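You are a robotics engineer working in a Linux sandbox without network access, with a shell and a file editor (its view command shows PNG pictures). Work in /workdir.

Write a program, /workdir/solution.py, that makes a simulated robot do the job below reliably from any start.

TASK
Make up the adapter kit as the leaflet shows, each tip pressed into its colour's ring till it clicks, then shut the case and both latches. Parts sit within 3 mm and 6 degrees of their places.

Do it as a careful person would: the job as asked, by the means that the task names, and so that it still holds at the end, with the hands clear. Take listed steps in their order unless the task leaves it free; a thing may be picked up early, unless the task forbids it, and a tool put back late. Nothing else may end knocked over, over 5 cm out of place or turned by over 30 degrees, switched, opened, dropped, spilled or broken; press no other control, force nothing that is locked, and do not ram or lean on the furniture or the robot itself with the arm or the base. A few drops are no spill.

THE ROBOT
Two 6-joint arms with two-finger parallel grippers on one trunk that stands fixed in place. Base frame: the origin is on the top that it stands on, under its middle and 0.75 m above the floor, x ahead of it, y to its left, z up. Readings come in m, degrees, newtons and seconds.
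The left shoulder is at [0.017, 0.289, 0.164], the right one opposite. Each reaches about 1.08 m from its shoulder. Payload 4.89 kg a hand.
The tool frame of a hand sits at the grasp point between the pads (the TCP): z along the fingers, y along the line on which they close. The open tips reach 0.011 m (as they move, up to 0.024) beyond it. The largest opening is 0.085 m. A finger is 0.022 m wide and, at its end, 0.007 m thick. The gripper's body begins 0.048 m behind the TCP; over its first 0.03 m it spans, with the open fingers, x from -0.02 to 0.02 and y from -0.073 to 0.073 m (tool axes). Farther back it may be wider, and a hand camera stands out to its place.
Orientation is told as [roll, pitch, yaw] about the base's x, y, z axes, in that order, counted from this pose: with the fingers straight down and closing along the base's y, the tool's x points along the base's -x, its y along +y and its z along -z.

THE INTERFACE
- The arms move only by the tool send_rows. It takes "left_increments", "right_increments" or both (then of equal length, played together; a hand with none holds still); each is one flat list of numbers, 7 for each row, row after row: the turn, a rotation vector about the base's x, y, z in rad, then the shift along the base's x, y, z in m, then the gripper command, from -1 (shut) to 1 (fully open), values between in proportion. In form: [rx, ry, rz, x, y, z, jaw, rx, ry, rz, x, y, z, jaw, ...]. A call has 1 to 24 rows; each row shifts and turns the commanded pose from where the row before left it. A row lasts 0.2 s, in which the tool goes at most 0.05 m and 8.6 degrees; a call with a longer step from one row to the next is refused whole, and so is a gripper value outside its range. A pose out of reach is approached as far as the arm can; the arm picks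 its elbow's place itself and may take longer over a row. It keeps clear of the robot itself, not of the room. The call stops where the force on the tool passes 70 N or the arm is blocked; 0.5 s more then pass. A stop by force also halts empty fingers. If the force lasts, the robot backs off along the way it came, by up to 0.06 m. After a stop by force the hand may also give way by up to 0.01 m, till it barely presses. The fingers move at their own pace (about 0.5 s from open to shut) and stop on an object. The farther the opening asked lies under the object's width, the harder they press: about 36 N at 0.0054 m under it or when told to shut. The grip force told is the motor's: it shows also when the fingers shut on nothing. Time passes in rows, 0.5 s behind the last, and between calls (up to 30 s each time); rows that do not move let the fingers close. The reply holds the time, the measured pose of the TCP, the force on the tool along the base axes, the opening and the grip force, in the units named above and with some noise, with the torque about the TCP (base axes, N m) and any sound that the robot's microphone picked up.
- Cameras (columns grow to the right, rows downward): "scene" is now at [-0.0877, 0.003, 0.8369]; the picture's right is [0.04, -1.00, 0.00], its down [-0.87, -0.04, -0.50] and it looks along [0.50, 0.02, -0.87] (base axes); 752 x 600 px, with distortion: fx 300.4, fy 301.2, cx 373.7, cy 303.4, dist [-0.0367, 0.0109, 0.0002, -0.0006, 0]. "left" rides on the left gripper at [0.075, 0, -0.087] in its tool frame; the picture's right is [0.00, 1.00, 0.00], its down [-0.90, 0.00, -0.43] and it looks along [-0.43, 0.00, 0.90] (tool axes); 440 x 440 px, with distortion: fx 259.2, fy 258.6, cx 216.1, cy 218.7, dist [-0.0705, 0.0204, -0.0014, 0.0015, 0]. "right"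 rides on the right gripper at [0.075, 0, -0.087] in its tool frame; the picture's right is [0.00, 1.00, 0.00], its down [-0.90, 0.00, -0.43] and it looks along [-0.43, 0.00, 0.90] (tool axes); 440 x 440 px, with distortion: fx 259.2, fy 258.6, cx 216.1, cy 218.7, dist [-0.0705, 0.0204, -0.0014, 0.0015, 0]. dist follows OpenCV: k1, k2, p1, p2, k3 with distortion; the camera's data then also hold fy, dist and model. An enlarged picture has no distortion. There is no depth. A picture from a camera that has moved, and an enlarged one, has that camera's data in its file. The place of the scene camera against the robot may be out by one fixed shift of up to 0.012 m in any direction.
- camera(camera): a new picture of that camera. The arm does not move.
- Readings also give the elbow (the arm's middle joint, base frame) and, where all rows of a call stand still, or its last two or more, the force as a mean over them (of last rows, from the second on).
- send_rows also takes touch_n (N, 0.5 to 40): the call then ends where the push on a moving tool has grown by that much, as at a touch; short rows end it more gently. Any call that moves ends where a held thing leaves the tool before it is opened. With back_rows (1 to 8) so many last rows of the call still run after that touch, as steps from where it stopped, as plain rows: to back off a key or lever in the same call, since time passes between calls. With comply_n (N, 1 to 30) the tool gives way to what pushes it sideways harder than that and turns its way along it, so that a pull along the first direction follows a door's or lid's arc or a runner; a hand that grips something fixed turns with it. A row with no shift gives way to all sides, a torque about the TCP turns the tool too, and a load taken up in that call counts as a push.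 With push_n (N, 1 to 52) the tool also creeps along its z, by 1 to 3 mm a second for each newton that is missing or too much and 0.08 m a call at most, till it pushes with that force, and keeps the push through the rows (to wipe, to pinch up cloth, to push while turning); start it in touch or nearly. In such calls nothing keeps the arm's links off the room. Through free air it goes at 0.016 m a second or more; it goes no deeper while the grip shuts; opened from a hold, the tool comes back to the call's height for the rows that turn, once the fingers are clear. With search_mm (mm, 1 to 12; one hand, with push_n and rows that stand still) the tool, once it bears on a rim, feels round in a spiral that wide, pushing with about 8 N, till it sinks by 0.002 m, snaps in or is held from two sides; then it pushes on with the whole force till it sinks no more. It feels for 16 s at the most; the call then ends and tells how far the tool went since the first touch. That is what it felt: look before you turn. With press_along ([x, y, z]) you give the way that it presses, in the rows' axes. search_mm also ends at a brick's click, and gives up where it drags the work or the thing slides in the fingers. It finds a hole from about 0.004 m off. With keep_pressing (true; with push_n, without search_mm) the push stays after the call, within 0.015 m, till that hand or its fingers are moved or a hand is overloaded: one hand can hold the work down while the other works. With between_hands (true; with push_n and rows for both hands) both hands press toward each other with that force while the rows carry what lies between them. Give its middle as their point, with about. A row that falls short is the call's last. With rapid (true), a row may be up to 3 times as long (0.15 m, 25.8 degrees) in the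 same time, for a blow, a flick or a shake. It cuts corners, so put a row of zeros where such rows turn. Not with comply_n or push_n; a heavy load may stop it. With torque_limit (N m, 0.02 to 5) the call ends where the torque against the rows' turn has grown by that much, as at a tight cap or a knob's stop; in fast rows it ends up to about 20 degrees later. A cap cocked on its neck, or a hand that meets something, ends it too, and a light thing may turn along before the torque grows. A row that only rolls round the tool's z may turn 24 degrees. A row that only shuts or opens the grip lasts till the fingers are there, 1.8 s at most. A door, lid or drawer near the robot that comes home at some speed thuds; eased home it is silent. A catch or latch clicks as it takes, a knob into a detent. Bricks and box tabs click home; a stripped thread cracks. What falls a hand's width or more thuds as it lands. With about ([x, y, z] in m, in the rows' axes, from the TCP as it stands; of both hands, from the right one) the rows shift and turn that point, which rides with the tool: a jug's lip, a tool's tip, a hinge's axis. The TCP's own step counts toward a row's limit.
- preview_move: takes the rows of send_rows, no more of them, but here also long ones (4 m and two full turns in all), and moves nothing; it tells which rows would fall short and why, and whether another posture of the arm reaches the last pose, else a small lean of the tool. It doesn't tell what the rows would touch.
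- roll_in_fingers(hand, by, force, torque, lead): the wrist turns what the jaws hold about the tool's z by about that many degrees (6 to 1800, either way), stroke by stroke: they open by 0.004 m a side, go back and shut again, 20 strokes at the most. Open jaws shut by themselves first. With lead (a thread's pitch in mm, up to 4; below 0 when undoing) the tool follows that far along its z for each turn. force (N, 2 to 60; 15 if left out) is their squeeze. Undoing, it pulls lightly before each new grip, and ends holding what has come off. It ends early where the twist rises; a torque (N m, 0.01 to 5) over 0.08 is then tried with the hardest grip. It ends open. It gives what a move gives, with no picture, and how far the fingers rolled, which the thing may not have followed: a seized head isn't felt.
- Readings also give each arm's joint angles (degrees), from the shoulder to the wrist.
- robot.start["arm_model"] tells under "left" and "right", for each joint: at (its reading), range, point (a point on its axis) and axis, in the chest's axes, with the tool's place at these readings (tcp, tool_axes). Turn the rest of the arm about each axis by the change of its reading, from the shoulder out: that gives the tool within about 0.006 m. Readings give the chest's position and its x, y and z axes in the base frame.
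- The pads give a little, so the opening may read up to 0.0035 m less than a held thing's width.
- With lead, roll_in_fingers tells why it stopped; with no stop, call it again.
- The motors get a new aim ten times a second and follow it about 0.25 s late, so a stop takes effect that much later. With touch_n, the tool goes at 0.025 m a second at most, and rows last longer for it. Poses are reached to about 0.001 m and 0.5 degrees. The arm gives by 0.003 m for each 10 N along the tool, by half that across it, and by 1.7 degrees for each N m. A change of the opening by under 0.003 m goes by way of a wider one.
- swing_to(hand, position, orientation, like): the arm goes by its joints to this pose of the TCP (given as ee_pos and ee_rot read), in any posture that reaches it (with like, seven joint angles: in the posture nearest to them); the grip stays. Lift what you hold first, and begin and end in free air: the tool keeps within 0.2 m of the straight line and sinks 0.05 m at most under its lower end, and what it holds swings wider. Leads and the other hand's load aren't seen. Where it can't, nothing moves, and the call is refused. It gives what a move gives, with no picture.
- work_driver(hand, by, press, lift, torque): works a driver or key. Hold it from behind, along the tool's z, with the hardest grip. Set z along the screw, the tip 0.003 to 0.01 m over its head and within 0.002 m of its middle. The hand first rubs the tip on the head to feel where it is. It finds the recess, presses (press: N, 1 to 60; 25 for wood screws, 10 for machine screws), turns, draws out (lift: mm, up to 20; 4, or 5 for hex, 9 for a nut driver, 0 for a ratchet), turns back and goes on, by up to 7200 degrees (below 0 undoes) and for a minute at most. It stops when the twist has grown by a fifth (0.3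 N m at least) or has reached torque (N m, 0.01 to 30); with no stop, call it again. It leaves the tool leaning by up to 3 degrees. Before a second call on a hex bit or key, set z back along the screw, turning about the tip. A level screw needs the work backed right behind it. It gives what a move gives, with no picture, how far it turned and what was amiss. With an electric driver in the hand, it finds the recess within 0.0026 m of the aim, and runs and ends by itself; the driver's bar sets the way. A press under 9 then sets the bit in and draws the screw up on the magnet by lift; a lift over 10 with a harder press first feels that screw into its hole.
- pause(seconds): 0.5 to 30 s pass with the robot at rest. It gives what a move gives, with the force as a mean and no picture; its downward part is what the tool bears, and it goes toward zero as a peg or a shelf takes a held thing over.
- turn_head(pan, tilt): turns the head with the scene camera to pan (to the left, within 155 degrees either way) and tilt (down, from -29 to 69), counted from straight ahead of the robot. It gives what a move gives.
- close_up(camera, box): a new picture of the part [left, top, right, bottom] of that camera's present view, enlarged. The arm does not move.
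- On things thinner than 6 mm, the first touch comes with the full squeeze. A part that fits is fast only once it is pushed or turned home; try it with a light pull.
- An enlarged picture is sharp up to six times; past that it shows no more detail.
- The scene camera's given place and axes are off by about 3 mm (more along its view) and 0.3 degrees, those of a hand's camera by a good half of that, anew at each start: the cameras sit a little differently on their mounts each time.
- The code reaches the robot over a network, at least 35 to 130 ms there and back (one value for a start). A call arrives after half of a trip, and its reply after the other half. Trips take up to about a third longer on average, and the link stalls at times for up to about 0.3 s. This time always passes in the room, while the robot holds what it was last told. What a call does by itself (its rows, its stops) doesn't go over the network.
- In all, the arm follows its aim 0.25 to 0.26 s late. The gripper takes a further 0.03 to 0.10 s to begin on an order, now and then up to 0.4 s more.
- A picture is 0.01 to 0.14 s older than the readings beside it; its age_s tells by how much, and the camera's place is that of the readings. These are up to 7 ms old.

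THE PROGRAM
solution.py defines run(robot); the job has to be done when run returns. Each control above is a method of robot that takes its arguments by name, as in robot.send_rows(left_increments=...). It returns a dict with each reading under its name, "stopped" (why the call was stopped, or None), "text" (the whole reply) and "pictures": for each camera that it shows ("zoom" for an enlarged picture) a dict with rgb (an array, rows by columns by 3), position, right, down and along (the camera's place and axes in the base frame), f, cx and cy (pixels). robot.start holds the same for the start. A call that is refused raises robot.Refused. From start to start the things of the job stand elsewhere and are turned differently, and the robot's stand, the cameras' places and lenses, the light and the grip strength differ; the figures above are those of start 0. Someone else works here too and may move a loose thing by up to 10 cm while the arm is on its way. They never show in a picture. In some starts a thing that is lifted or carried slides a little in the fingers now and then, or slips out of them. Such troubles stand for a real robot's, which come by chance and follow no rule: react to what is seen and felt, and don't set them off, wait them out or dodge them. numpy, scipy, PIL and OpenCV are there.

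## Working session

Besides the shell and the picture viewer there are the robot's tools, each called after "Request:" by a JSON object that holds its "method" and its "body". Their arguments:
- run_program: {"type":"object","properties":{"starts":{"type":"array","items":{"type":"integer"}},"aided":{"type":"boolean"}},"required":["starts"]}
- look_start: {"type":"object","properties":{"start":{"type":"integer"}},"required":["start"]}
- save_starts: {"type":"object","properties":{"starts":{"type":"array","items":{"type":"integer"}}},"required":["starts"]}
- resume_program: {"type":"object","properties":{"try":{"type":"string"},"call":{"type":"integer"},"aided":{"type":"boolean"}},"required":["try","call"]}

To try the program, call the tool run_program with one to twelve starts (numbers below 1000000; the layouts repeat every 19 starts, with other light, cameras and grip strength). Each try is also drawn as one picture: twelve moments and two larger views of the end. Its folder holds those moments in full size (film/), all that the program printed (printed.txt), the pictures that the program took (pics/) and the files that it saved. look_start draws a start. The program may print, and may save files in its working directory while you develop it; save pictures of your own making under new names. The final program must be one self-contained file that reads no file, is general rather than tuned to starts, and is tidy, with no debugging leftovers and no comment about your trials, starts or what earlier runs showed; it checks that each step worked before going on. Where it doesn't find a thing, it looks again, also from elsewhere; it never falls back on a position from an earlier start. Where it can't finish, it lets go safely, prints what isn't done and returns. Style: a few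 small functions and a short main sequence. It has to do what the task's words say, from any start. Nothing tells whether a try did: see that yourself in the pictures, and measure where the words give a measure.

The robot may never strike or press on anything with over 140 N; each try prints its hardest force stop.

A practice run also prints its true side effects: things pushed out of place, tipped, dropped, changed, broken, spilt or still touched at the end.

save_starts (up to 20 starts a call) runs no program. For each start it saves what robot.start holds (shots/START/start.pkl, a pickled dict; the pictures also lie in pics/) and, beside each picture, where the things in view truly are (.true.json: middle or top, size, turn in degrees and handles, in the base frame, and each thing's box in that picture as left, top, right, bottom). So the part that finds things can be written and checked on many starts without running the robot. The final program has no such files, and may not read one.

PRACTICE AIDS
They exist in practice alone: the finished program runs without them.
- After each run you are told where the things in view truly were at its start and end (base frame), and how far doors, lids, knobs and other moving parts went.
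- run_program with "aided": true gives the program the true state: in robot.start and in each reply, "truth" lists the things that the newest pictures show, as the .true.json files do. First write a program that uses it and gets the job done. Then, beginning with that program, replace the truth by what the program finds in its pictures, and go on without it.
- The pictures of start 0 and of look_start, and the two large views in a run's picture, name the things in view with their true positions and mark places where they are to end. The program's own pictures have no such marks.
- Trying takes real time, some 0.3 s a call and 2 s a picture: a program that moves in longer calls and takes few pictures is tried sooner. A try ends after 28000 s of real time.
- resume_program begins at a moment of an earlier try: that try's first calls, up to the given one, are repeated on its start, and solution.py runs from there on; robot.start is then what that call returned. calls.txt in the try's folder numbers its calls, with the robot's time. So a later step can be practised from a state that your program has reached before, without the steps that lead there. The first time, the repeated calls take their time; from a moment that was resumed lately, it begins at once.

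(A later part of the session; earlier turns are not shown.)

Request:
{"method": "run_program", "body": {"starts": [28,47,41,24,35,20,30,26], "aided": true}}

```text
start 28: the program ran to its end; ended at 1837 s after 518 calls; force stops 0; side effects: none; picture: runs/034_start28/film.png
truly, at the start (base frame, m): kit case middle [0.275, 0.067, 0.011], turned 165.0 degrees; white power brick middle [0.425, 0.309, 0.019], turned -88.0 degrees; tied white lead middle [0.356, 0.304, 0.016], turned -91.0 degrees; black car plug middle [0.27, 0.336, 0.016], turned 93.0 degrees; slant pin mains head middle [0.451, -0.211, 0.028], turned -69.0 degrees; round pin mains head middle [0.383, -0.178, 0.041], turned -90.0 degrees; flat pin mains head middle [0.307, -0.409, 0.018], turned 131.0 degrees; three pin mains head middle [0.395, -0.391, 0.021], turned -154.0 degrees; white barrel tip middle [0.454, -0.375, 0.006], turned 179.0 degrees; yellow barrel tip middle [0.43, -0.443, 0.017], turned -159.0 degrees; orange barrel tip middle [0.425, -0.106, 0.017], turned 118.0 degrees; red barrel tip middle [0.465, -0.054, 0.017], turned 119.0 degrees; pink barrel tip middle [0.21, -0.304, 0.017], turned 131.0 degrees; purple barrel tip middle [0.21, -0.22, 0.017], turned -146.0 degrees; blue barrel tip middle [0.201, -0.19, 0.017], turned -77.0 degrees; teal barrel tip middle [0.205, -0.27, 0.017], turned -123.0 degrees
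truly, at the end (base frame, m): kit case middle [0.235, 0.077, 0.011], turned 168.0 degrees; white power brick middle [0.291, 0.008, 0.023], turned 168.0 degrees; tied white lead middle [0.156, 0.038, 0.02], turned 168.0 degrees; black car plug middle [0.14, 0.108, 0.02], turned 168.0 degrees; slant pin mains head middle [0.2, 0.095, 0.027], turned 168.0 degrees; three pin mains head middle [0.297, 0.072, 0.029], turned 168.0 degrees; white barrel tip middle [0.363, 0.112, 0.026], turned 18.0 degrees; orange barrel tip middle [0.312, 0.123, 0.026], turned 85.0 degrees; red barrel tip middle [0.286, 0.129, 0.026], turned -67.0 degrees; pink barrel tip middle [0.261, 0.134, 0.026], turned -149.0 degrees; purple barrel tip middle [0.236, 0.139, 0.026], turned -158.0 degrees; teal barrel tip middle [0.185, 0.15, 0.026], turned 165.0 degrees
the left arm was stopped on its way
the left arm was stopped on its way
The kit is packed, shut and latched.
real 2038 cpu 565 calls 518 troubles 6

start 47: the program ran to its end; ended at 2098 s after 901 calls; force stops 0; side effects: kit tip white on the floor; picture: runs/034_start47/film.png
truly, at the start (base frame, m): kit case middle [0.275, 0.067, 0.011], turned 165.0 degrees; white power brick middle [0.425, 0.309, 0.019], turned -88.0 degrees; tied white lead middle [0.356, 0.304, 0.016], turned -91.0 degrees; black car plug middle [0.27, 0.336, 0.016], turned 93.0 degrees; slant pin mains head middle [0.451, -0.211, 0.028], turned -69.0 degrees; round pin mains head middle [0.383, -0.178, 0.041], turned -89.0 degrees; flat pin mains head middle [0.307, -0.409, 0.018], turned 131.0 degrees; three pin mains head middle [0.395, -0.391, 0.021], turned -154.0 degrees; white barrel tip middle [0.454, -0.375,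 0.006], turned 179.0 degrees; yellow barrel tip middle [0.43, -0.443, 0.017], turned -159.0 degrees; orange barrel tip middle [0.425, -0.106, 0.017], turned 118.0 degrees; red barrel tip middle [0.465, -0.054, 0.017], turned 119.0 degrees; purple barrel tip middle [0.21, -0.22, 0.017], turned -146.0 degrees; blue barrel tip middle [0.201, -0.19, 0.017], turned -77.0 degrees; teal barrel tip middle [0.205, -0.27, 0.017], turned -123.0 degrees; green barrel tip middle [0.395, -0.11, 0.006], turned 176.0 degrees
truly, at the end (base frame, m): kit case middle [0.271, 0.066, 0.011], turned 166.0 degrees; white power brick middle [0.324, -0.004, 0.023], turned -14.0 degrees; tied white lead middle [0.19, 0.03, 0.02], turned 165.0 degrees; black car plug middle [0.176, 0.1, 0.02], turned 166.0 degrees; slant pin mains head middle [0.235, 0.086, 0.027], turned 166.0 degrees; round pin mains head middle [0.381, 0.048, 0.033], turned 166.0 degrees; flat pin mains head middle [0.284, 0.074, 0.026], turned 166.0 degrees; three pin mains head middle [0.333, 0.061, 0.029], turned 166.0 degrees; yellow barrel tip middle [0.374, 0.103, 0.026], turned 95.0 degrees; orange barrel tip middle [0.349, 0.11, 0.026], turned 100.0 degrees; red barrel tip middle [0.324, 0.116, 0.026], turned 102.0 degrees; pink barrel tip middle [0.299, 0.123, 0.026], turned 177.0 degrees; purple barrel tip middle [0.21, -0.22, 0.017], turned -146.0 degrees; blue barrel tip middle [0.201, -0.19, 0.017], turned -77.0 degrees; teal barrel tip middle [0.205, -0.27, 0.017], turned -123.0 degrees; green barrel tip middle [0.395, -0.11, 0.006], turned 176.0 degrees
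the brick has slipped out of the fingers
the case is not to be seen
the case is not to be seen
the case is not to be seen
the brick has slipped out of the fingers
the AU has slipped out of the fingers
the AU has slipped out of the fingers
the yellow has slipped out of the fingers
the white has moved
the white has moved
the white has moved
the white has moved
a step of the leaflet cannot be finished
Not done: white, black, green, teal, blue, purple, lid, first latch, second latch
real 2329 cpu 576 calls 901 troubles 33

start 41: the program ran to its end; ended at 819 s after 417 calls; force stops 0; side effects: none; picture: runs/034_start41/film.png
truly, at the start (base frame, m): kit case middle [0.367, 0.067, 0.011], turned 85.0 degrees; white power brick middle [0.416, 0.36, 0.019], turned -96.0 degrees; tied white lead middle [0.347, 0.364, 0.016], turned -99.0 degrees; black car plug middle [0.257, 0.339, 0.016], turned 87.0 degrees; slant pin mains head middle [0.416, -0.242, 0.035], turned 2.0 degrees; round pin mains head middle [0.428, -0.415, 0.025], turned -65.0 degrees; flat pin mains head middle [0.199, -0.228, 0.026], turned 34.0 degrees; three pin mains head middle [0.403, -0.138, 0.037], turned 164.0 degrees; white barrel tip middle [0.205, -0.284, 0.006], turned -82.0 degrees; yellow barrel tip middle [0.46, -0.278, 0.017], turned -162.0 degrees; orange barrel tip middle [0.213, -0.343, 0.017], turned 122.0 degrees; red barrel tip middle [0.214, -0.115, 0.017], turned 126.0 degrees; purple barrel tip middle [0.309, -0.29, 0.023], turned 40.0 degrees; blue barrel tip middle [0.32, -0.467, 0.017], turned -56.0 degrees; green barrel tip middle [0.383, -0.385, 0.017], turned -56.0 degrees; black barrel tip middle [0.339, -0.377, 0.017], turned 69.0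 degrees
truly, at the end (base frame, m): kit case middle [0.361, 0.066, 0.011], turned 85.0 degrees; slant pin mains head middle [0.375, 0.104, 0.027], turned 85.0 degrees; round pin mains head middle [0.361, -0.045, 0.033], turned 84.0 degrees; three pin mains head middle [0.365, 0.005, 0.029], turned 85.0 degrees; yellow barrel tip middle [0.414, -0.03, 0.026], turned -83.0 degrees; purple barrel tip middle [0.423, 0.073, 0.026], turned 16.0 degrees; green barrel tip middle [0.431, 0.151, 0.026], turned 115.0 degrees; black barrel tip middle [0.433, 0.177, 0.026], turned 61.0 degrees
the lead has slipped out of the fingers
the purple has moved
The kit is packed, shut and latched.
real 897 cpu 87 calls 417 troubles 5

start 24: the program ran to its end; ended at 838 s after 426 calls; force stops 0; side effects: none; picture: runs/034_start24/film.png
truly, at the start (base frame, m): kit case middle [0.354, 0.07, 0.011], turned -87.0 degrees; white power brick middle [0.35, 0.315, 0.019], turned 63.0 degrees; tied white lead middle [0.206, 0.434, 0.012], turned -85.0 degrees; black car plug middle [0.271, 0.347, 0.016], turned -92.0 degrees; slant pin mains head middle [0.311, -0.175, 0.035], turned -27.0 degrees; flat pin mains head middle [0.368, -0.338, 0.034], turned 52.0 degrees; white barrel tip middle [0.254, -0.123, 0.006], turned -73.0 degrees; yellow barrel tip middle [0.454, -0.179, 0.017], turned -166.0 degrees; orange barrel tip middle [0.215, -0.189, 0.017], turned -172.0 degrees; red barrel tip middle [0.202, -0.148, 0.017], turned -151.0 degrees; pink barrel tip middle [0.45, -0.337, 0.017], turned -7.0 degrees; purple barrel tip middle [0.345, -0.418, 0.017], turned 28.0 degrees; blue barrel tip middle [0.225, -0.116, 0.017], turned -157.0 degrees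; teal barrel tip middle [0.297, -0.412, 0.017], turned 45.0 degrees; green barrel tip middle [0.446, -0.47, 0.017], turned -42.0 degrees; black barrel tip middle [0.353, -0.122, 0.017], turned 153.0 degrees
truly, at the end (base frame, m): kit case middle [0.353, 0.071, 0.011], turned -87.0 degrees; white power brick middle [0.404, 0.143, 0.023], turned -86.0 degrees; slant pin mains head middle [0.346, 0.031, 0.027], turned -87.0 degrees; yellow barrel tip middle [0.286, 0.158, 0.026], turned -91.0 degrees; black barrel tip middle [0.299, -0.05, 0.026], turned 156.0 degrees
The kit is packed, shut and latched.
real 980 cpu 128 calls 426 troubles 0

start 35: the program ran to its end; ended at 957 s after 480 calls; force stops 0; side effects: none; picture: runs/034_start35/film.png
truly, at the start (base frame, m): kit case middle [0.305, 0.1, 0.011], turned -90.0 degrees; white power brick middle [0.423, 0.433, 0.015], turned -92.0 degrees; tied white lead middle [0.266, 0.386, 0.016], turned -95.0 degrees; black car plug middle [0.207, 0.398, 0.016], turned -90.0 degrees; slant pin mains head middle [0.408, -0.193, 0.019], turned -88.0 degrees; round pin mains head middle [0.297, -0.296, 0.041], turned -93.0 degrees; three pin mains head middle [0.266, -0.13, 0.037], turned -80.0 degrees; white barrel tip middle [0.151, -0.257, 0.006], turned -83.0 degrees; yellow barrel tip middle [0.323, -0.406, 0.017], turned -106.0 degrees; orange barrel tip middle [0.409, -0.123, 0.017], turned -163.0 degrees; red barrel tip middle [0.156, -0.188, 0.017], turned 17.0 degrees; pink barrel tip middle [0.22, -0.068, 0.006], turned -4.0 degrees; purple barrel tip middle [0.375, -0.339, 0.017], turned -170.0 degrees; blue barrel tip middle [0.35, -0.074, 0.017], turned 140.0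 degrees; teal barrel tip middle [0.252, -0.41, 0.017], turned -121.0 degrees; green barrel tip middle [0.306, -0.358, 0.017], turned -77.0 degrees
truly, at the end (base frame, m): kit case middle [0.305, 0.1, 0.011], turned -90.0 degrees; slant pin mains head middle [0.295, 0.061, 0.027], turned -90.0 degrees; three pin mains head middle [0.295, 0.16, 0.029], turned -90.0 degrees; orange barrel tip middle [0.243, 0.165, 0.026], turned 139.0 degrees; blue barrel tip middle [0.243, 0.061, 0.026], turned 139.0 degrees
the fingers did not get hold of the brick
the fingers did not get hold of the car plug
the fingers did not get hold of the white
The kit is packed, shut and latched.
real 1135 cpu 192 calls 480 troubles 6

start 20: the program ran to its end; ended at 900 s after 461 calls; force stops 0; side effects: none; picture: runs/034_start20/film.png
truly, at the start (base frame, m): kit case middle [0.307, 0.122, 0.011], turned -87.0 degrees; white power brick middle [0.349, 0.355, 0.019], turned -102.0 degrees; tied white lead middle [0.277, 0.371, 0.016], turned -92.0 degrees; slant pin mains head middle [0.405, -0.146, 0.025], turned 90.0 degrees; round pin mains head middle [0.314, -0.099, 0.041], turned -30.0 degrees; flat pin mains head middle [0.341, -0.364, 0.018], turned 118.0 degrees; three pin mains head middle [0.31, -0.246, 0.037], turned 112.0 degrees; white barrel tip middle [0.171, -0.074, 0.006], turned -69.0 degrees; yellow barrel tip middle [0.281, -0.331, 0.017], turned -90.0 degrees; orange barrel tip middle [0.409, -0.199, 0.017], turned -98.0 degrees; red barrel tip middle [0.401, -0.242, 0.017], turned -56.0 degrees; pink barrel tip middle [0.407, -0.354, 0.017], turned 134.0 degrees; purple barrel tip middle [0.156, -0.236, 0.006], turned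 -88.0 degrees; blue barrel tip middle [0.153, 0.128, 0.017], turned -7.0 degrees; teal barrel tip middle [0.399, -0.103, 0.017], turned 11.0 degrees; green barrel tip middle [0.159, -0.12, 0.017], turned 126.0 degrees
truly, at the end (base frame, m): kit case middle [0.305, 0.123, 0.011], turned -87.0 degrees; white power brick middle [0.357, 0.194, 0.023], turned 92.0 degrees; slant pin mains head middle [0.297, 0.084, 0.027], turned -87.0 degrees; orange barrel tip middle [0.241, 0.185, 0.026], turned 170.0 degrees; teal barrel tip middle [0.247, 0.055, 0.026], turned 104.0 degrees
the fingers did not get hold of the purple
The kit is packed, shut and latched.
real 1059 cpu 131 calls 461 troubles 2

start 30: the program ran to its end; ended at 943 s after 437 calls; force stops 0; side effects: none; picture: runs/034_start30/film.png
truly, at the start (base frame, m): kit case middle [0.323, 0.059, 0.011], turned -96.0 degrees; white power brick middle [0.39, 0.334, 0.019], turned -106.0 degrees; tied white lead middle [0.323, 0.35, 0.016], turned -109.0 degrees; black car plug middle [0.245, 0.333, 0.016], turned 171.0 degrees; slant pin mains head middle [0.327, -0.268, 0.035], turned -111.0 degrees; round pin mains head middle [0.416, -0.181, 0.041], turned -139.0 degrees; flat pin mains head middle [0.377, -0.331, 0.034], turned -175.0 degrees; three pin mains head middle [0.244, -0.261, 0.037], turned -142.0 degrees; white barrel tip middle [0.215, -0.211, 0.006], turned 174.0 degrees; yellow barrel tip middle [0.444, -0.389, 0.017], turned 28.0 degrees; orange barrel tip middle [0.295, -0.119, 0.017], turned 78.0 degrees; red barrel tip middle [0.26, -0.383, 0.017], turned -87.0 degrees; pink barrel tip middle [0.225, -0.122, 0.017], turned 165.0 degrees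; purple barrel tip middle [0.354, -0.402, 0.017], turned -46.0 degrees; blue barrel tip middle [0.451, -0.327, 0.006], turned 73.0 degrees; green barrel tip middle [0.347, -0.11, 0.006], turned 7.0 degrees
truly, at the end (base frame, m): kit case middle [0.323, 0.06, 0.011], turned -96.0 degrees; white power brick middle [0.385, 0.121, 0.023], turned 84.0 degrees; round pin mains head middle [0.325, 0.171, 0.033], turned 84.0 degrees; black barrel tip middle [0.25, -0.05, 0.026], turned -67.0 degrees
The kit is packed, shut and latched.
real 1087 cpu 182 calls 437 troubles 0

start 26: the program ran to its end; ended at 982 s after 510 calls; force stops 0; side effects: none; picture: runs/034_start26/film.png
truly, at the start (base frame, m): kit case middle [0.355, 0.05, 0.011], turned -90.0 degrees; white power brick middle [0.383, 0.342, 0.019], turned -84.0 degrees; tied white lead middle [0.315, 0.332, 0.016], turned -87.0 degrees; black car plug middle [0.463, 0.384, 0.012], turned -93.0 degrees; slant pin mains head middle [0.471, -0.345, 0.017], turned -97.0 degrees; round pin mains head middle [0.429, -0.28, 0.041], turned 138.0 degrees; three pin mains head middle [0.358, -0.313, 0.037], turned 13.0 degrees; white barrel tip middle [0.216, -0.059, 0.006], turned 96.0 degrees; orange barrel tip middle [0.424, -0.399, 0.017], turned -71.0 degrees; red barrel tip middle [0.352, -0.372, 0.017], turned 38.0 degrees; pink barrel tip middle [0.454, -0.149, 0.006], turned 88.0 degrees; purple barrel tip middle [0.392, -0.383, 0.017], turned -141.0 degrees; blue barrel tip middle [0.454, -0.197, 0.017], turned 163.0 degrees; teal barrel tip middle [0.196, -0.272, 0.006], turned 90.0 degrees; green barrel tip middle [0.225, -0.116, 0.017], turned -165.0 degrees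; black barrel tip middle [0.345, -0.443, 0.017], turned -31.0 degrees
truly, at the end (base frame, m): kit case middle [0.355, 0.05, 0.011], turned -90.0 degrees; white power brick middle [0.41, 0.118, 0.023], turned 90.0 degrees; black car plug middle [0.345, -0.05, 0.02], turned -90.0 degrees; pink barrel tip middle [0.293, 0.063, 0.026], turned -109.0 degrees; blue barrel tip middle [0.293, 0.011, 0.026], turned -95.0 degrees
the car plug has slipped out of the fingers
the yellow has slipped out of the fingers
The kit is packed, shut and latched.
real 1076 cpu 137 calls 510 troubles 6
```

```bash
cd /workdir/runs/034_start47; ls; grep -v "^ *[0-9]* *[0-9]* *\(play\|fit\|rate\|carry\|Arm.lower\|put_back\|in_hand\|choose\)" log.txt | cut -c1-210 | sed -n 40,200p
```

```text
calls.txt
film
film.png
log.txt
pics
printed.txt
solution.py
tape.pkl
  85  196 inspect (_,blue,[203.8 -191.9 19.0 y150 t0]) -> (0.614,blue,[201.3 -190.0 21.5 y-1 t0],..) 
  89  203 recognise .. -> ((0.605,purple,[210.2 -220.2 21.5 y48 t0],..),0.333) 
  89  203     found purple 0.61 truth-belief [-0.2, 0.2, 0.5] tilt 0/0 yaw -146.0/48
  89  203 inspect (_,purple,[209.3 -220.5 19.0 y150 t0]) -> (0.605,purple,[210.2 -220.2 21.5 y48 t0],..) 
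  97  215 recognise .. -> ((0.716,black,[294.7 -121.0 21.5 y88 t0],..),0.626) 
  97  215     found black 0.72 
  97  215 inspect (_,black,[295.5 -118.8 19.0 y90 t0]) -> (0.716,black,[294.7 -121.0 21.5 y88 t0],..) 
 104  230 recognise .. -> ((0.792,EU,[383.2 -178.5 26.2 y91 t0],..),0.279) 5s
 104  230     found EU 0.79 truth-belief [-0.2, 0.5, 0.8] tilt 0/0 yaw -89.0/91
 104  230 inspect (_,UK,[382.9 -180.7 19.0 y0 t0]) -> (0.792,EU,[383.2 -178.5 26.2 y91 t0],..) 5s
 110  252 recognise .. -> ((0.513,orange,[425.7 -106.5 21.5 y-169 t0],..),0.239) 
 112  256 recognise .. -> ((0.524,orange,[425.0 -105.4 21.5 y-164 t0],..),0.25) 4s
 112  256     found orange 0.52 truth-belief [0.0, -0.6, 0.5] tilt 0/0 yaw 118.0/-164
 112  256 inspect (_,orange,[425.1 -105.7 19.0 y60 t0]) -> (0.524,orange,[425.0 -105.4 21.5 y-164 t0],..) 8s
 117  273 recognise .. -> ((0.704,green,[395.5 -104.6 5.9 y-5 t90],..),0.29) 
 117  273     found green 0.7 truth-belief [-0.1, -0.5, 0.1] tilt 90/90 yaw 176.0/-5
 117  273 inspect (_,green,[395.6 -107.2 19.0 y90 t0]) -> (0.704,green,[395.5 -104.6 5.9 y-5 t90],..) 3s
 123  283 recognise .. -> ((0.249,AU,[514.2 -182.7 23.0 y-15 t107],..),0.0) 10s
 127  305 recognise .. -> ((0.234,EU,[516.3 -172.4 17.7 y96 t78],..),0.007) 16s
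 127  305 inspect (_,UK,[509.8 -191.5 19.0 y60 t0]) -> None 28s
 134  335 recognise .. -> ((0.0,EU,[467.9 515.3 37.3 y54 t72],..),0.0) 5s
 134  335 inspect (_,UK,[481.0 508.1 19.0 y0 t0]) -> None 6s
 151  374 recognise .. -> ((0.0,EU,[70.9 249.8 44.6 y135 t92],..),0.0) 4s
 151  374 inspect (_,UK,[60.7 246.1 19.0 y60 t0]) -> None 5s
 164  398 recognise .. -> ((0.798,UK,[372.7 -455.9 10.2 y-154 t0],..),0.301) 3s
 164  398     found UK 0.8 truth-belief [0.3, -0.1, 0.0] tilt 0/0 yaw -154.0/-154
 164  398 inspect (_,UK,[372.4 -453.8 19.0 y30 t0]) -> (0.798,UK,[372.7 -455.9 10.2 y-154 t0],..) 3s
 164  398 survey (_,..) -> None 100s
 164  398 next_move (_,(lead,brick)) -> (lead,Plan(left 0.6+0.8+1.5 p0 w33 o47),True) 
 169  412 lower (left,[355.8 304.0 40.3 y-92 t180],3) -> 0.001 
 171  415 take (_,lead,Plan(left 0.6+0.8+1.5 p0 w33 o47)) -> None 
 173  419     hand lead [0.0, 0.0, 0.0] truth-belief [-0.0, 0.4, -0.5] tilt 0/0 yaw 165.0/165
 175  423     send_rows {'touch_n': 6} stopped: stopped in row 10 (left hand): the force on the tool changed by as much as was asked []
 175  423 lower (left,[194.6 31.8 45.8 y165 t180],6) -> 0.01 
 176  432     send_rows {'push_n': 10, 'search_mm': 3, 'press_along': [0, 0, -1]} stopped: stopped in row 1 (left hand): it sank and bears again, or is held from two sides []
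 176  432 press_in (left,lead,[194.6 31.8 45.8 y165 t180]) -> _ 
 179  434 seat_part (_,left,lead,_) -> None 
 179  434 move_part (_,(lead,brick)) -> None 
 179  434 next_move (_,(brick)) -> (brick,Plan(left 0.4+0.7+2.0 p0 w46 o60),True) 
 183  443 lower (left,[424.7 308.7 38.7 y-89 t180],3) -> -0.001 
 185  445 take (_,brick,Plan(left 0.4+0.7+2.0 p0 w46 o60)) -> None 
 186  446     send_rows {} stopped: stopped in row 3 (left hand): the held thing left the tool []
 187  450 seat_part (_,left,brick,_) TROUBLE the brick has slipped out of the fingers
 187  450 move_part (_,(brick)) TROUBLE the brick has slipped out of the fingers
 194  454 look_over (_) -> None 3s
 198  465 recognise .. -> ((0.687,brick,[410.0 304.9 19.1 y87 t0],..),0.621) 
 202  472 recognise .. -> ((0.724,brick,[409.8 305.3 19.1 y87 t0],..),0.724) 
 202  472     found brick 0.72 truth-belief [0.2, -0.3, -0.1] tilt 0/0 yaw -93.0/87
 202  472 inspect (_,brick,[410.0 304.9 19.1 y87 t0]) -> (0.724,brick,[409.8 305.3 19.1 y87 t0],..) 
 202  472     found brick 0.72 truth-belief [0.2, -0.3, -0.1] tilt 0/0 yaw -93.0/87
 202  472 inspect (_,brick,[428.6 283.2 25.0 y0 t0]) -> (0.724,brick,[409.8 305.3 19.1 y87 t0],..) 4s
 202  472 survey (_,(brick)) -> None 
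 202  472 find_again (_,(brick)) -> None 8s
 202  472 next_move (_,(brick)) -> (brick,Plan(left 0.4+0.6+2.0 p0 w46 o60),True) 
 206  480 lower (left,[409.8 305.3 38.7 y-93 t180],3) -> 0.001 
 208  483 take (_,brick,Plan(left 0.4+0.6+2.0 p0 w46 o60)) -> None 
 221  495 look_over (_) -> None 3s
 232  509 look_over (_) -> None 4s
 232  509 measure_case (_) TROUBLE the case is not to be seen
 232  509 seat_part (_,left,brick,_) TROUBLE the case is not to be seen
 232  509 move_part (_,(brick)) TROUBLE the case is not to be seen
 235  520     send_rows {'touch_n': 2.5} stopped: stopped in row 7 (left hand): the force on the tool changed by as much as was asked []
 235  520 lower (left,[409.8 305.2 39.3 y-93 t180],2.5) -> 0.011 
 241  527 recognise .. -> ((0.652,brick,[410.1 304.7 19.1 y87 t0],..),0.652) 
 241  527     found brick 0.65 truth-belief [-0.1, 0.3, -0.1] tilt 0/0 yaw -93.0/87
 241  527 inspect (_,brick,[409.3 304.5 30.6 y87 t0]) -> (0.652,brick,[410.1 304.7 19.1 y87 t0],..) 
 241  527 set_down (_,left,brick,_) -> None 
 241  527 next_move (_,(brick)) -> (brick,Plan(left 0.5+0.7+1.9 p20 w46 o60),True) 
 245  536 lower (left,[409.7 298.0 41.2 y87 t160],3) -> -0.0 
 247  538 take (_,brick,Plan(left 0.5+0.7+1.9 p20 w46 o60)) -> None 
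 260  549 look_over (_) -> None 3s
 271  563 look_over (_) -> None 3s
 271  563 measure_case (_) TROUBLE the case is not to be seen
 271  563 seat_part (_,left,brick,_) TROUBLE the case is not to be seen
 271  563 move_part (_,(brick)) TROUBLE the case is not to be seen
 274  574     send_rows {'touch_n': 2.5} stopped: stopped in row 7 (left hand): the force on the tool changed by as much as was asked []
 274  574 lower (left,[409.6 296.6 41.3 y87 t160],2.5) -> 0.01 
 280  581 recognise .. -> ((0.706,brick,[410.8 306.1 19.1 y87 t0],..),0.706) 
 280  581     found brick 0.71 truth-belief [0.2, -0.1, -0.1] tilt 0/0 yaw -93.0/87
 280  581 inspect (_,brick,[410.4 304.5 28.7 y-93 t0]) -> (0.706,brick,[410.8 306.1 19.1 y87 t0],..) 
 280  581 set_down (_,left,brick,_) -> None 
 280  581 next_move (_,(brick)) -> (brick,Plan(left 0.5+0.8+1.9 p20 w46 o60),True) 
 284  590 lower (left,[411.2 312.9 41.2 y-93 t160],3) -> -0.0 
 286  593 take (_,brick,Plan(left 0.5+0.8+1.9 p20 w46 o60)) -> None 
 299  604 look_over (_) -> None 4s
 310  618 look_over (_) -> None 4s
 310  618 measure_case (_) TROUBLE the case is not to be seen
 310  618 seat_part (_,left,brick,_) TROUBLE the case is not to be seen
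 310  618 move_part (_,(brick)) TROUBLE the case is not to be seen
 313  629     send_rows {'touch_n': 2.5} stopped: stopped in row 6 (left hand): the force on the tool changed by as much as was asked []
 313  629 lower (left,[411.1 311.2 41.5 y-93 t160],2.5) -> 0.013 
 319  637 recognise .. -> ((0.695,brick,[411.4 303.7 19.1 y87 t0],..),0.695) 
 319  637     found brick 0.69 truth-belief [-0.4, -0.7, -0.1] tilt 0/0 yaw -93.0/87
 319  637 inspect (_,brick,[411.4 306.3 32.4 y87 t0]) -> (0.695,brick,[411.4 303.7 19.1 y87 t0],..) 
 319  637 set_down (_,left,brick,_) -> None 
 319  637 next_move (_,(brick)) -> (brick,Plan(left 0.6+1.3+3.0 p45 w46 o60),True) 
 323  646 lower (left,[411.0 297.5 40.1 y87 t135],3) -> 0.0 
 325  649 take (_,brick,Plan(left 0.6+1.3+3.0 p45 w46 o60)) -> None 
 339  663 look_over (_) -> None 4s
 343  674 measure_case (_) -> None 4s
 344  676     send_rows {} stopped: stopped in row 8 (left hand): the held thing left the tool []
 346  682 seat_part (_,left,brick,_) TROUBLE the brick has slipped out of the fingers
 346  682 move_part (_,(brick)) TROUBLE the brick has slipped out of the fingers
 354  689 look_over (_) -> None 3s
 358  700 recognise .. -> ((0.595,brick,[321.1 120.1 36.5 y19 t2],..),0.595) 5s
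 362  710 recognise .. -> ((0.625,brick,[321.0 121.2 34.4 y19 t0],..),0.625) 
 362  710     found brick 0.63 truth-belief [-0.0, -0.2, 1.6] tilt 3/0 yaw 19.0/19
 362  710 inspect (_,brick,[321.1 120.1 36.5 y19 t2]) -> (0.625,brick,[321.0 121.2 34.4 y19 t0],..) 
 362  710     found brick 0.63 truth-belief [-0.0, -0.2, 1.6] tilt 3/0 yaw 19.0/19
 362  710 inspect (_,brick,[285.6 77.9 25.0 y0 t0]) -> (0.625,brick,[321.0 121.2 34.4 y19 t0],..) 7s
 362  710 survey (_,(brick)) -> None 
 362  710 find_again (_,(brick)) -> None 11s
 362  710 next_move (_,(brick)) -> (brick,Plan(left 0.4+0.6+2.0 p0 w46 o60),True) 
 366  719 lower (left,[321.0 121.2 54.0 y-161 t180],3) -> -0.001 
 368  722 take (_,brick,Plan(left 0.4+0.6+2.0 p0 w46 o60)) -> None 
 370  724     hand brick [0.0, 0.5, 2.1] truth-belief [-0.6, -0.4, -0.7] tilt 2/2 yaw -15.0/-15
 372  729     send_rows {'touch_n': 6} stopped: stopped in row 16 (left hand): the force on the tool changed by as much as was asked []
 372  729 lower (left,[325.1 -3.3 40.6 y165 t178],6) -> 0.001 
 372  729 press_in (left,brick,[325.1 -3.3 40.6 y165 t178]) -> _ 
 375  731 seat_part (_,left,brick,_) -> None 
 375  731 move_part (_,(brick)) -> None 
 375  731 pack (_,(lead,brick)) -> None 56s
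 375  731 next_move (_,(UK,EU)) -> (UK,Plan(right 1.1+0.7+1.7 p0 w34 o48),True) 
 380  745 lower (right,[372.7 -455.9 36.3 y26 t180],3) -> -0.002 
 382  747 take (_,UK,Plan(right 1.1+0.7+1.7 p0 w34 o48)) -> None 
 386  760     hand UK [0.0, 0.0, 0.0] truth-belief [0.9, -0.1, -0.4] tilt 0/0 yaw 165.0/165
 388  765     send_rows {'touch_n': 6} stopped: stopped in row 16 (right hand): the force on the tool changed by as much as was asked []
 388  765 lower (right,[335.4 61.0 43.1 y-15 t180],6) -> -0.0 
 388  765 press_in (right,UK,[335.4 61.0 43.1 y-15 t180]) -> _ 
 391  768 seat_part (_,right,UK,_) -> None 
 391  768 move_part (_,(UK,EU)) -> None 
 391  768 next_move (_,(EU)) -> (EU,Plan(left 3.1+1.9+1.8 p20 w34 o48),True) 
 396  783 lower (left,[383.3 -185.8 54.6 y-89 t160],3) -> 0.001 
 398  785 take (_,EU,Plan(left 3.1+1.9+1.8 p20 w34 o48)) -> None 
 400  791     hand EU [0.0, 0.0, 0.0] truth-belief [0.7, -0.6, -0.1] tilt 0/0 yaw 165.0/-15
 402  796     send_rows {'touch_n': 6} stopped: stopped in row 16 (left hand): the force on the tool changed by as much as was asked []
 402  796 lower (left,[374.5 50.4 48.1 y165 t160],6) -> -0.0 
 402  796 press_in (left,EU,[374.5 50.4 48.1 y165 t160]) -> _ 
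 405  798 seat_part (_,left,EU,_) -> None 
 405  798 move_part (_,(EU)) -> None 
 405  798 pack (_,(UK,EU)) -> None 4s
 405  798 next_move (_,(US,AU)) -> (US,Plan(left 1.1+0.8+1.6 p0 w34 o48),True) 
 409  808 lower (left,[307.1 -408.7 36.3 y131 t180],3) -> 0.002 
 411  811 take (_,US,Plan(left 1.1+0.8+1.6 p0 w34 o48)) -> None 
 413  816     hand US [0.0, 0.0, 0.0] truth-belief [0.1, 0.1, 0.8] tilt 0/0 yaw 165.0/-15
 415  821 lower (left,[285.5 74.4 46.3 y165 t180],6) -> -0.001 
 415  821 press_in (left,US,[285.5 74.4 46.3 y165 t180]) -> _ 
 418  823 seat_part (_,left,US,_) -> None 
 418  823 move_part (_,(US,AU)) -> None 
 418  823 next_move (_,(AU)) -> (AU,Plan(right 1.8+1.8+1.4 p30 w38 o52),False) 4s
 423  839 lower (right,[441.2 -218.8 45.6 y-159 t169],3) -> -0.001 
 425  842 take (_,AU,Plan(right 1.8+1.8+1.4 p30 w38 o52)) -> None 
 428  849     send_rows {'touch_n': 2.5} stopped: stopped in row 12 (right hand): the force on the tool changed by as much as was asked []
 428  849 lower (right,[360.5 -205.1 42.2 y-45 t150],2.5) -> 0.001 
 435  860 recognise .. -> ((0.832,AU,[345.5 -190.7 26.2 y45 t0],..),0.299) 
 435  860     found AU 0.83 truth-belief [-0.5, -0.3, 0.6] tilt 0/0 yaw 46.0/45
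 435  860 inspect (_,AU,[345.2 -190.4 26.9 y45 t0]) -> (0.832,AU,[345.5 -190.7 26.2 y45 t0],..) 3s
 435  860 set_down (_,right,AU,_) -> None 3s
 435  860 move_part (_,(AU)) -> None 8s
 435  860 next_move (_,(AU)) -> (AU,Plan(left 3.1+1.1+1.7 p20 w34 o48),True) 
 440  876 lower (left,[340.4 -195.9 54.6 y-135 t160],3) -> 0.0 
```

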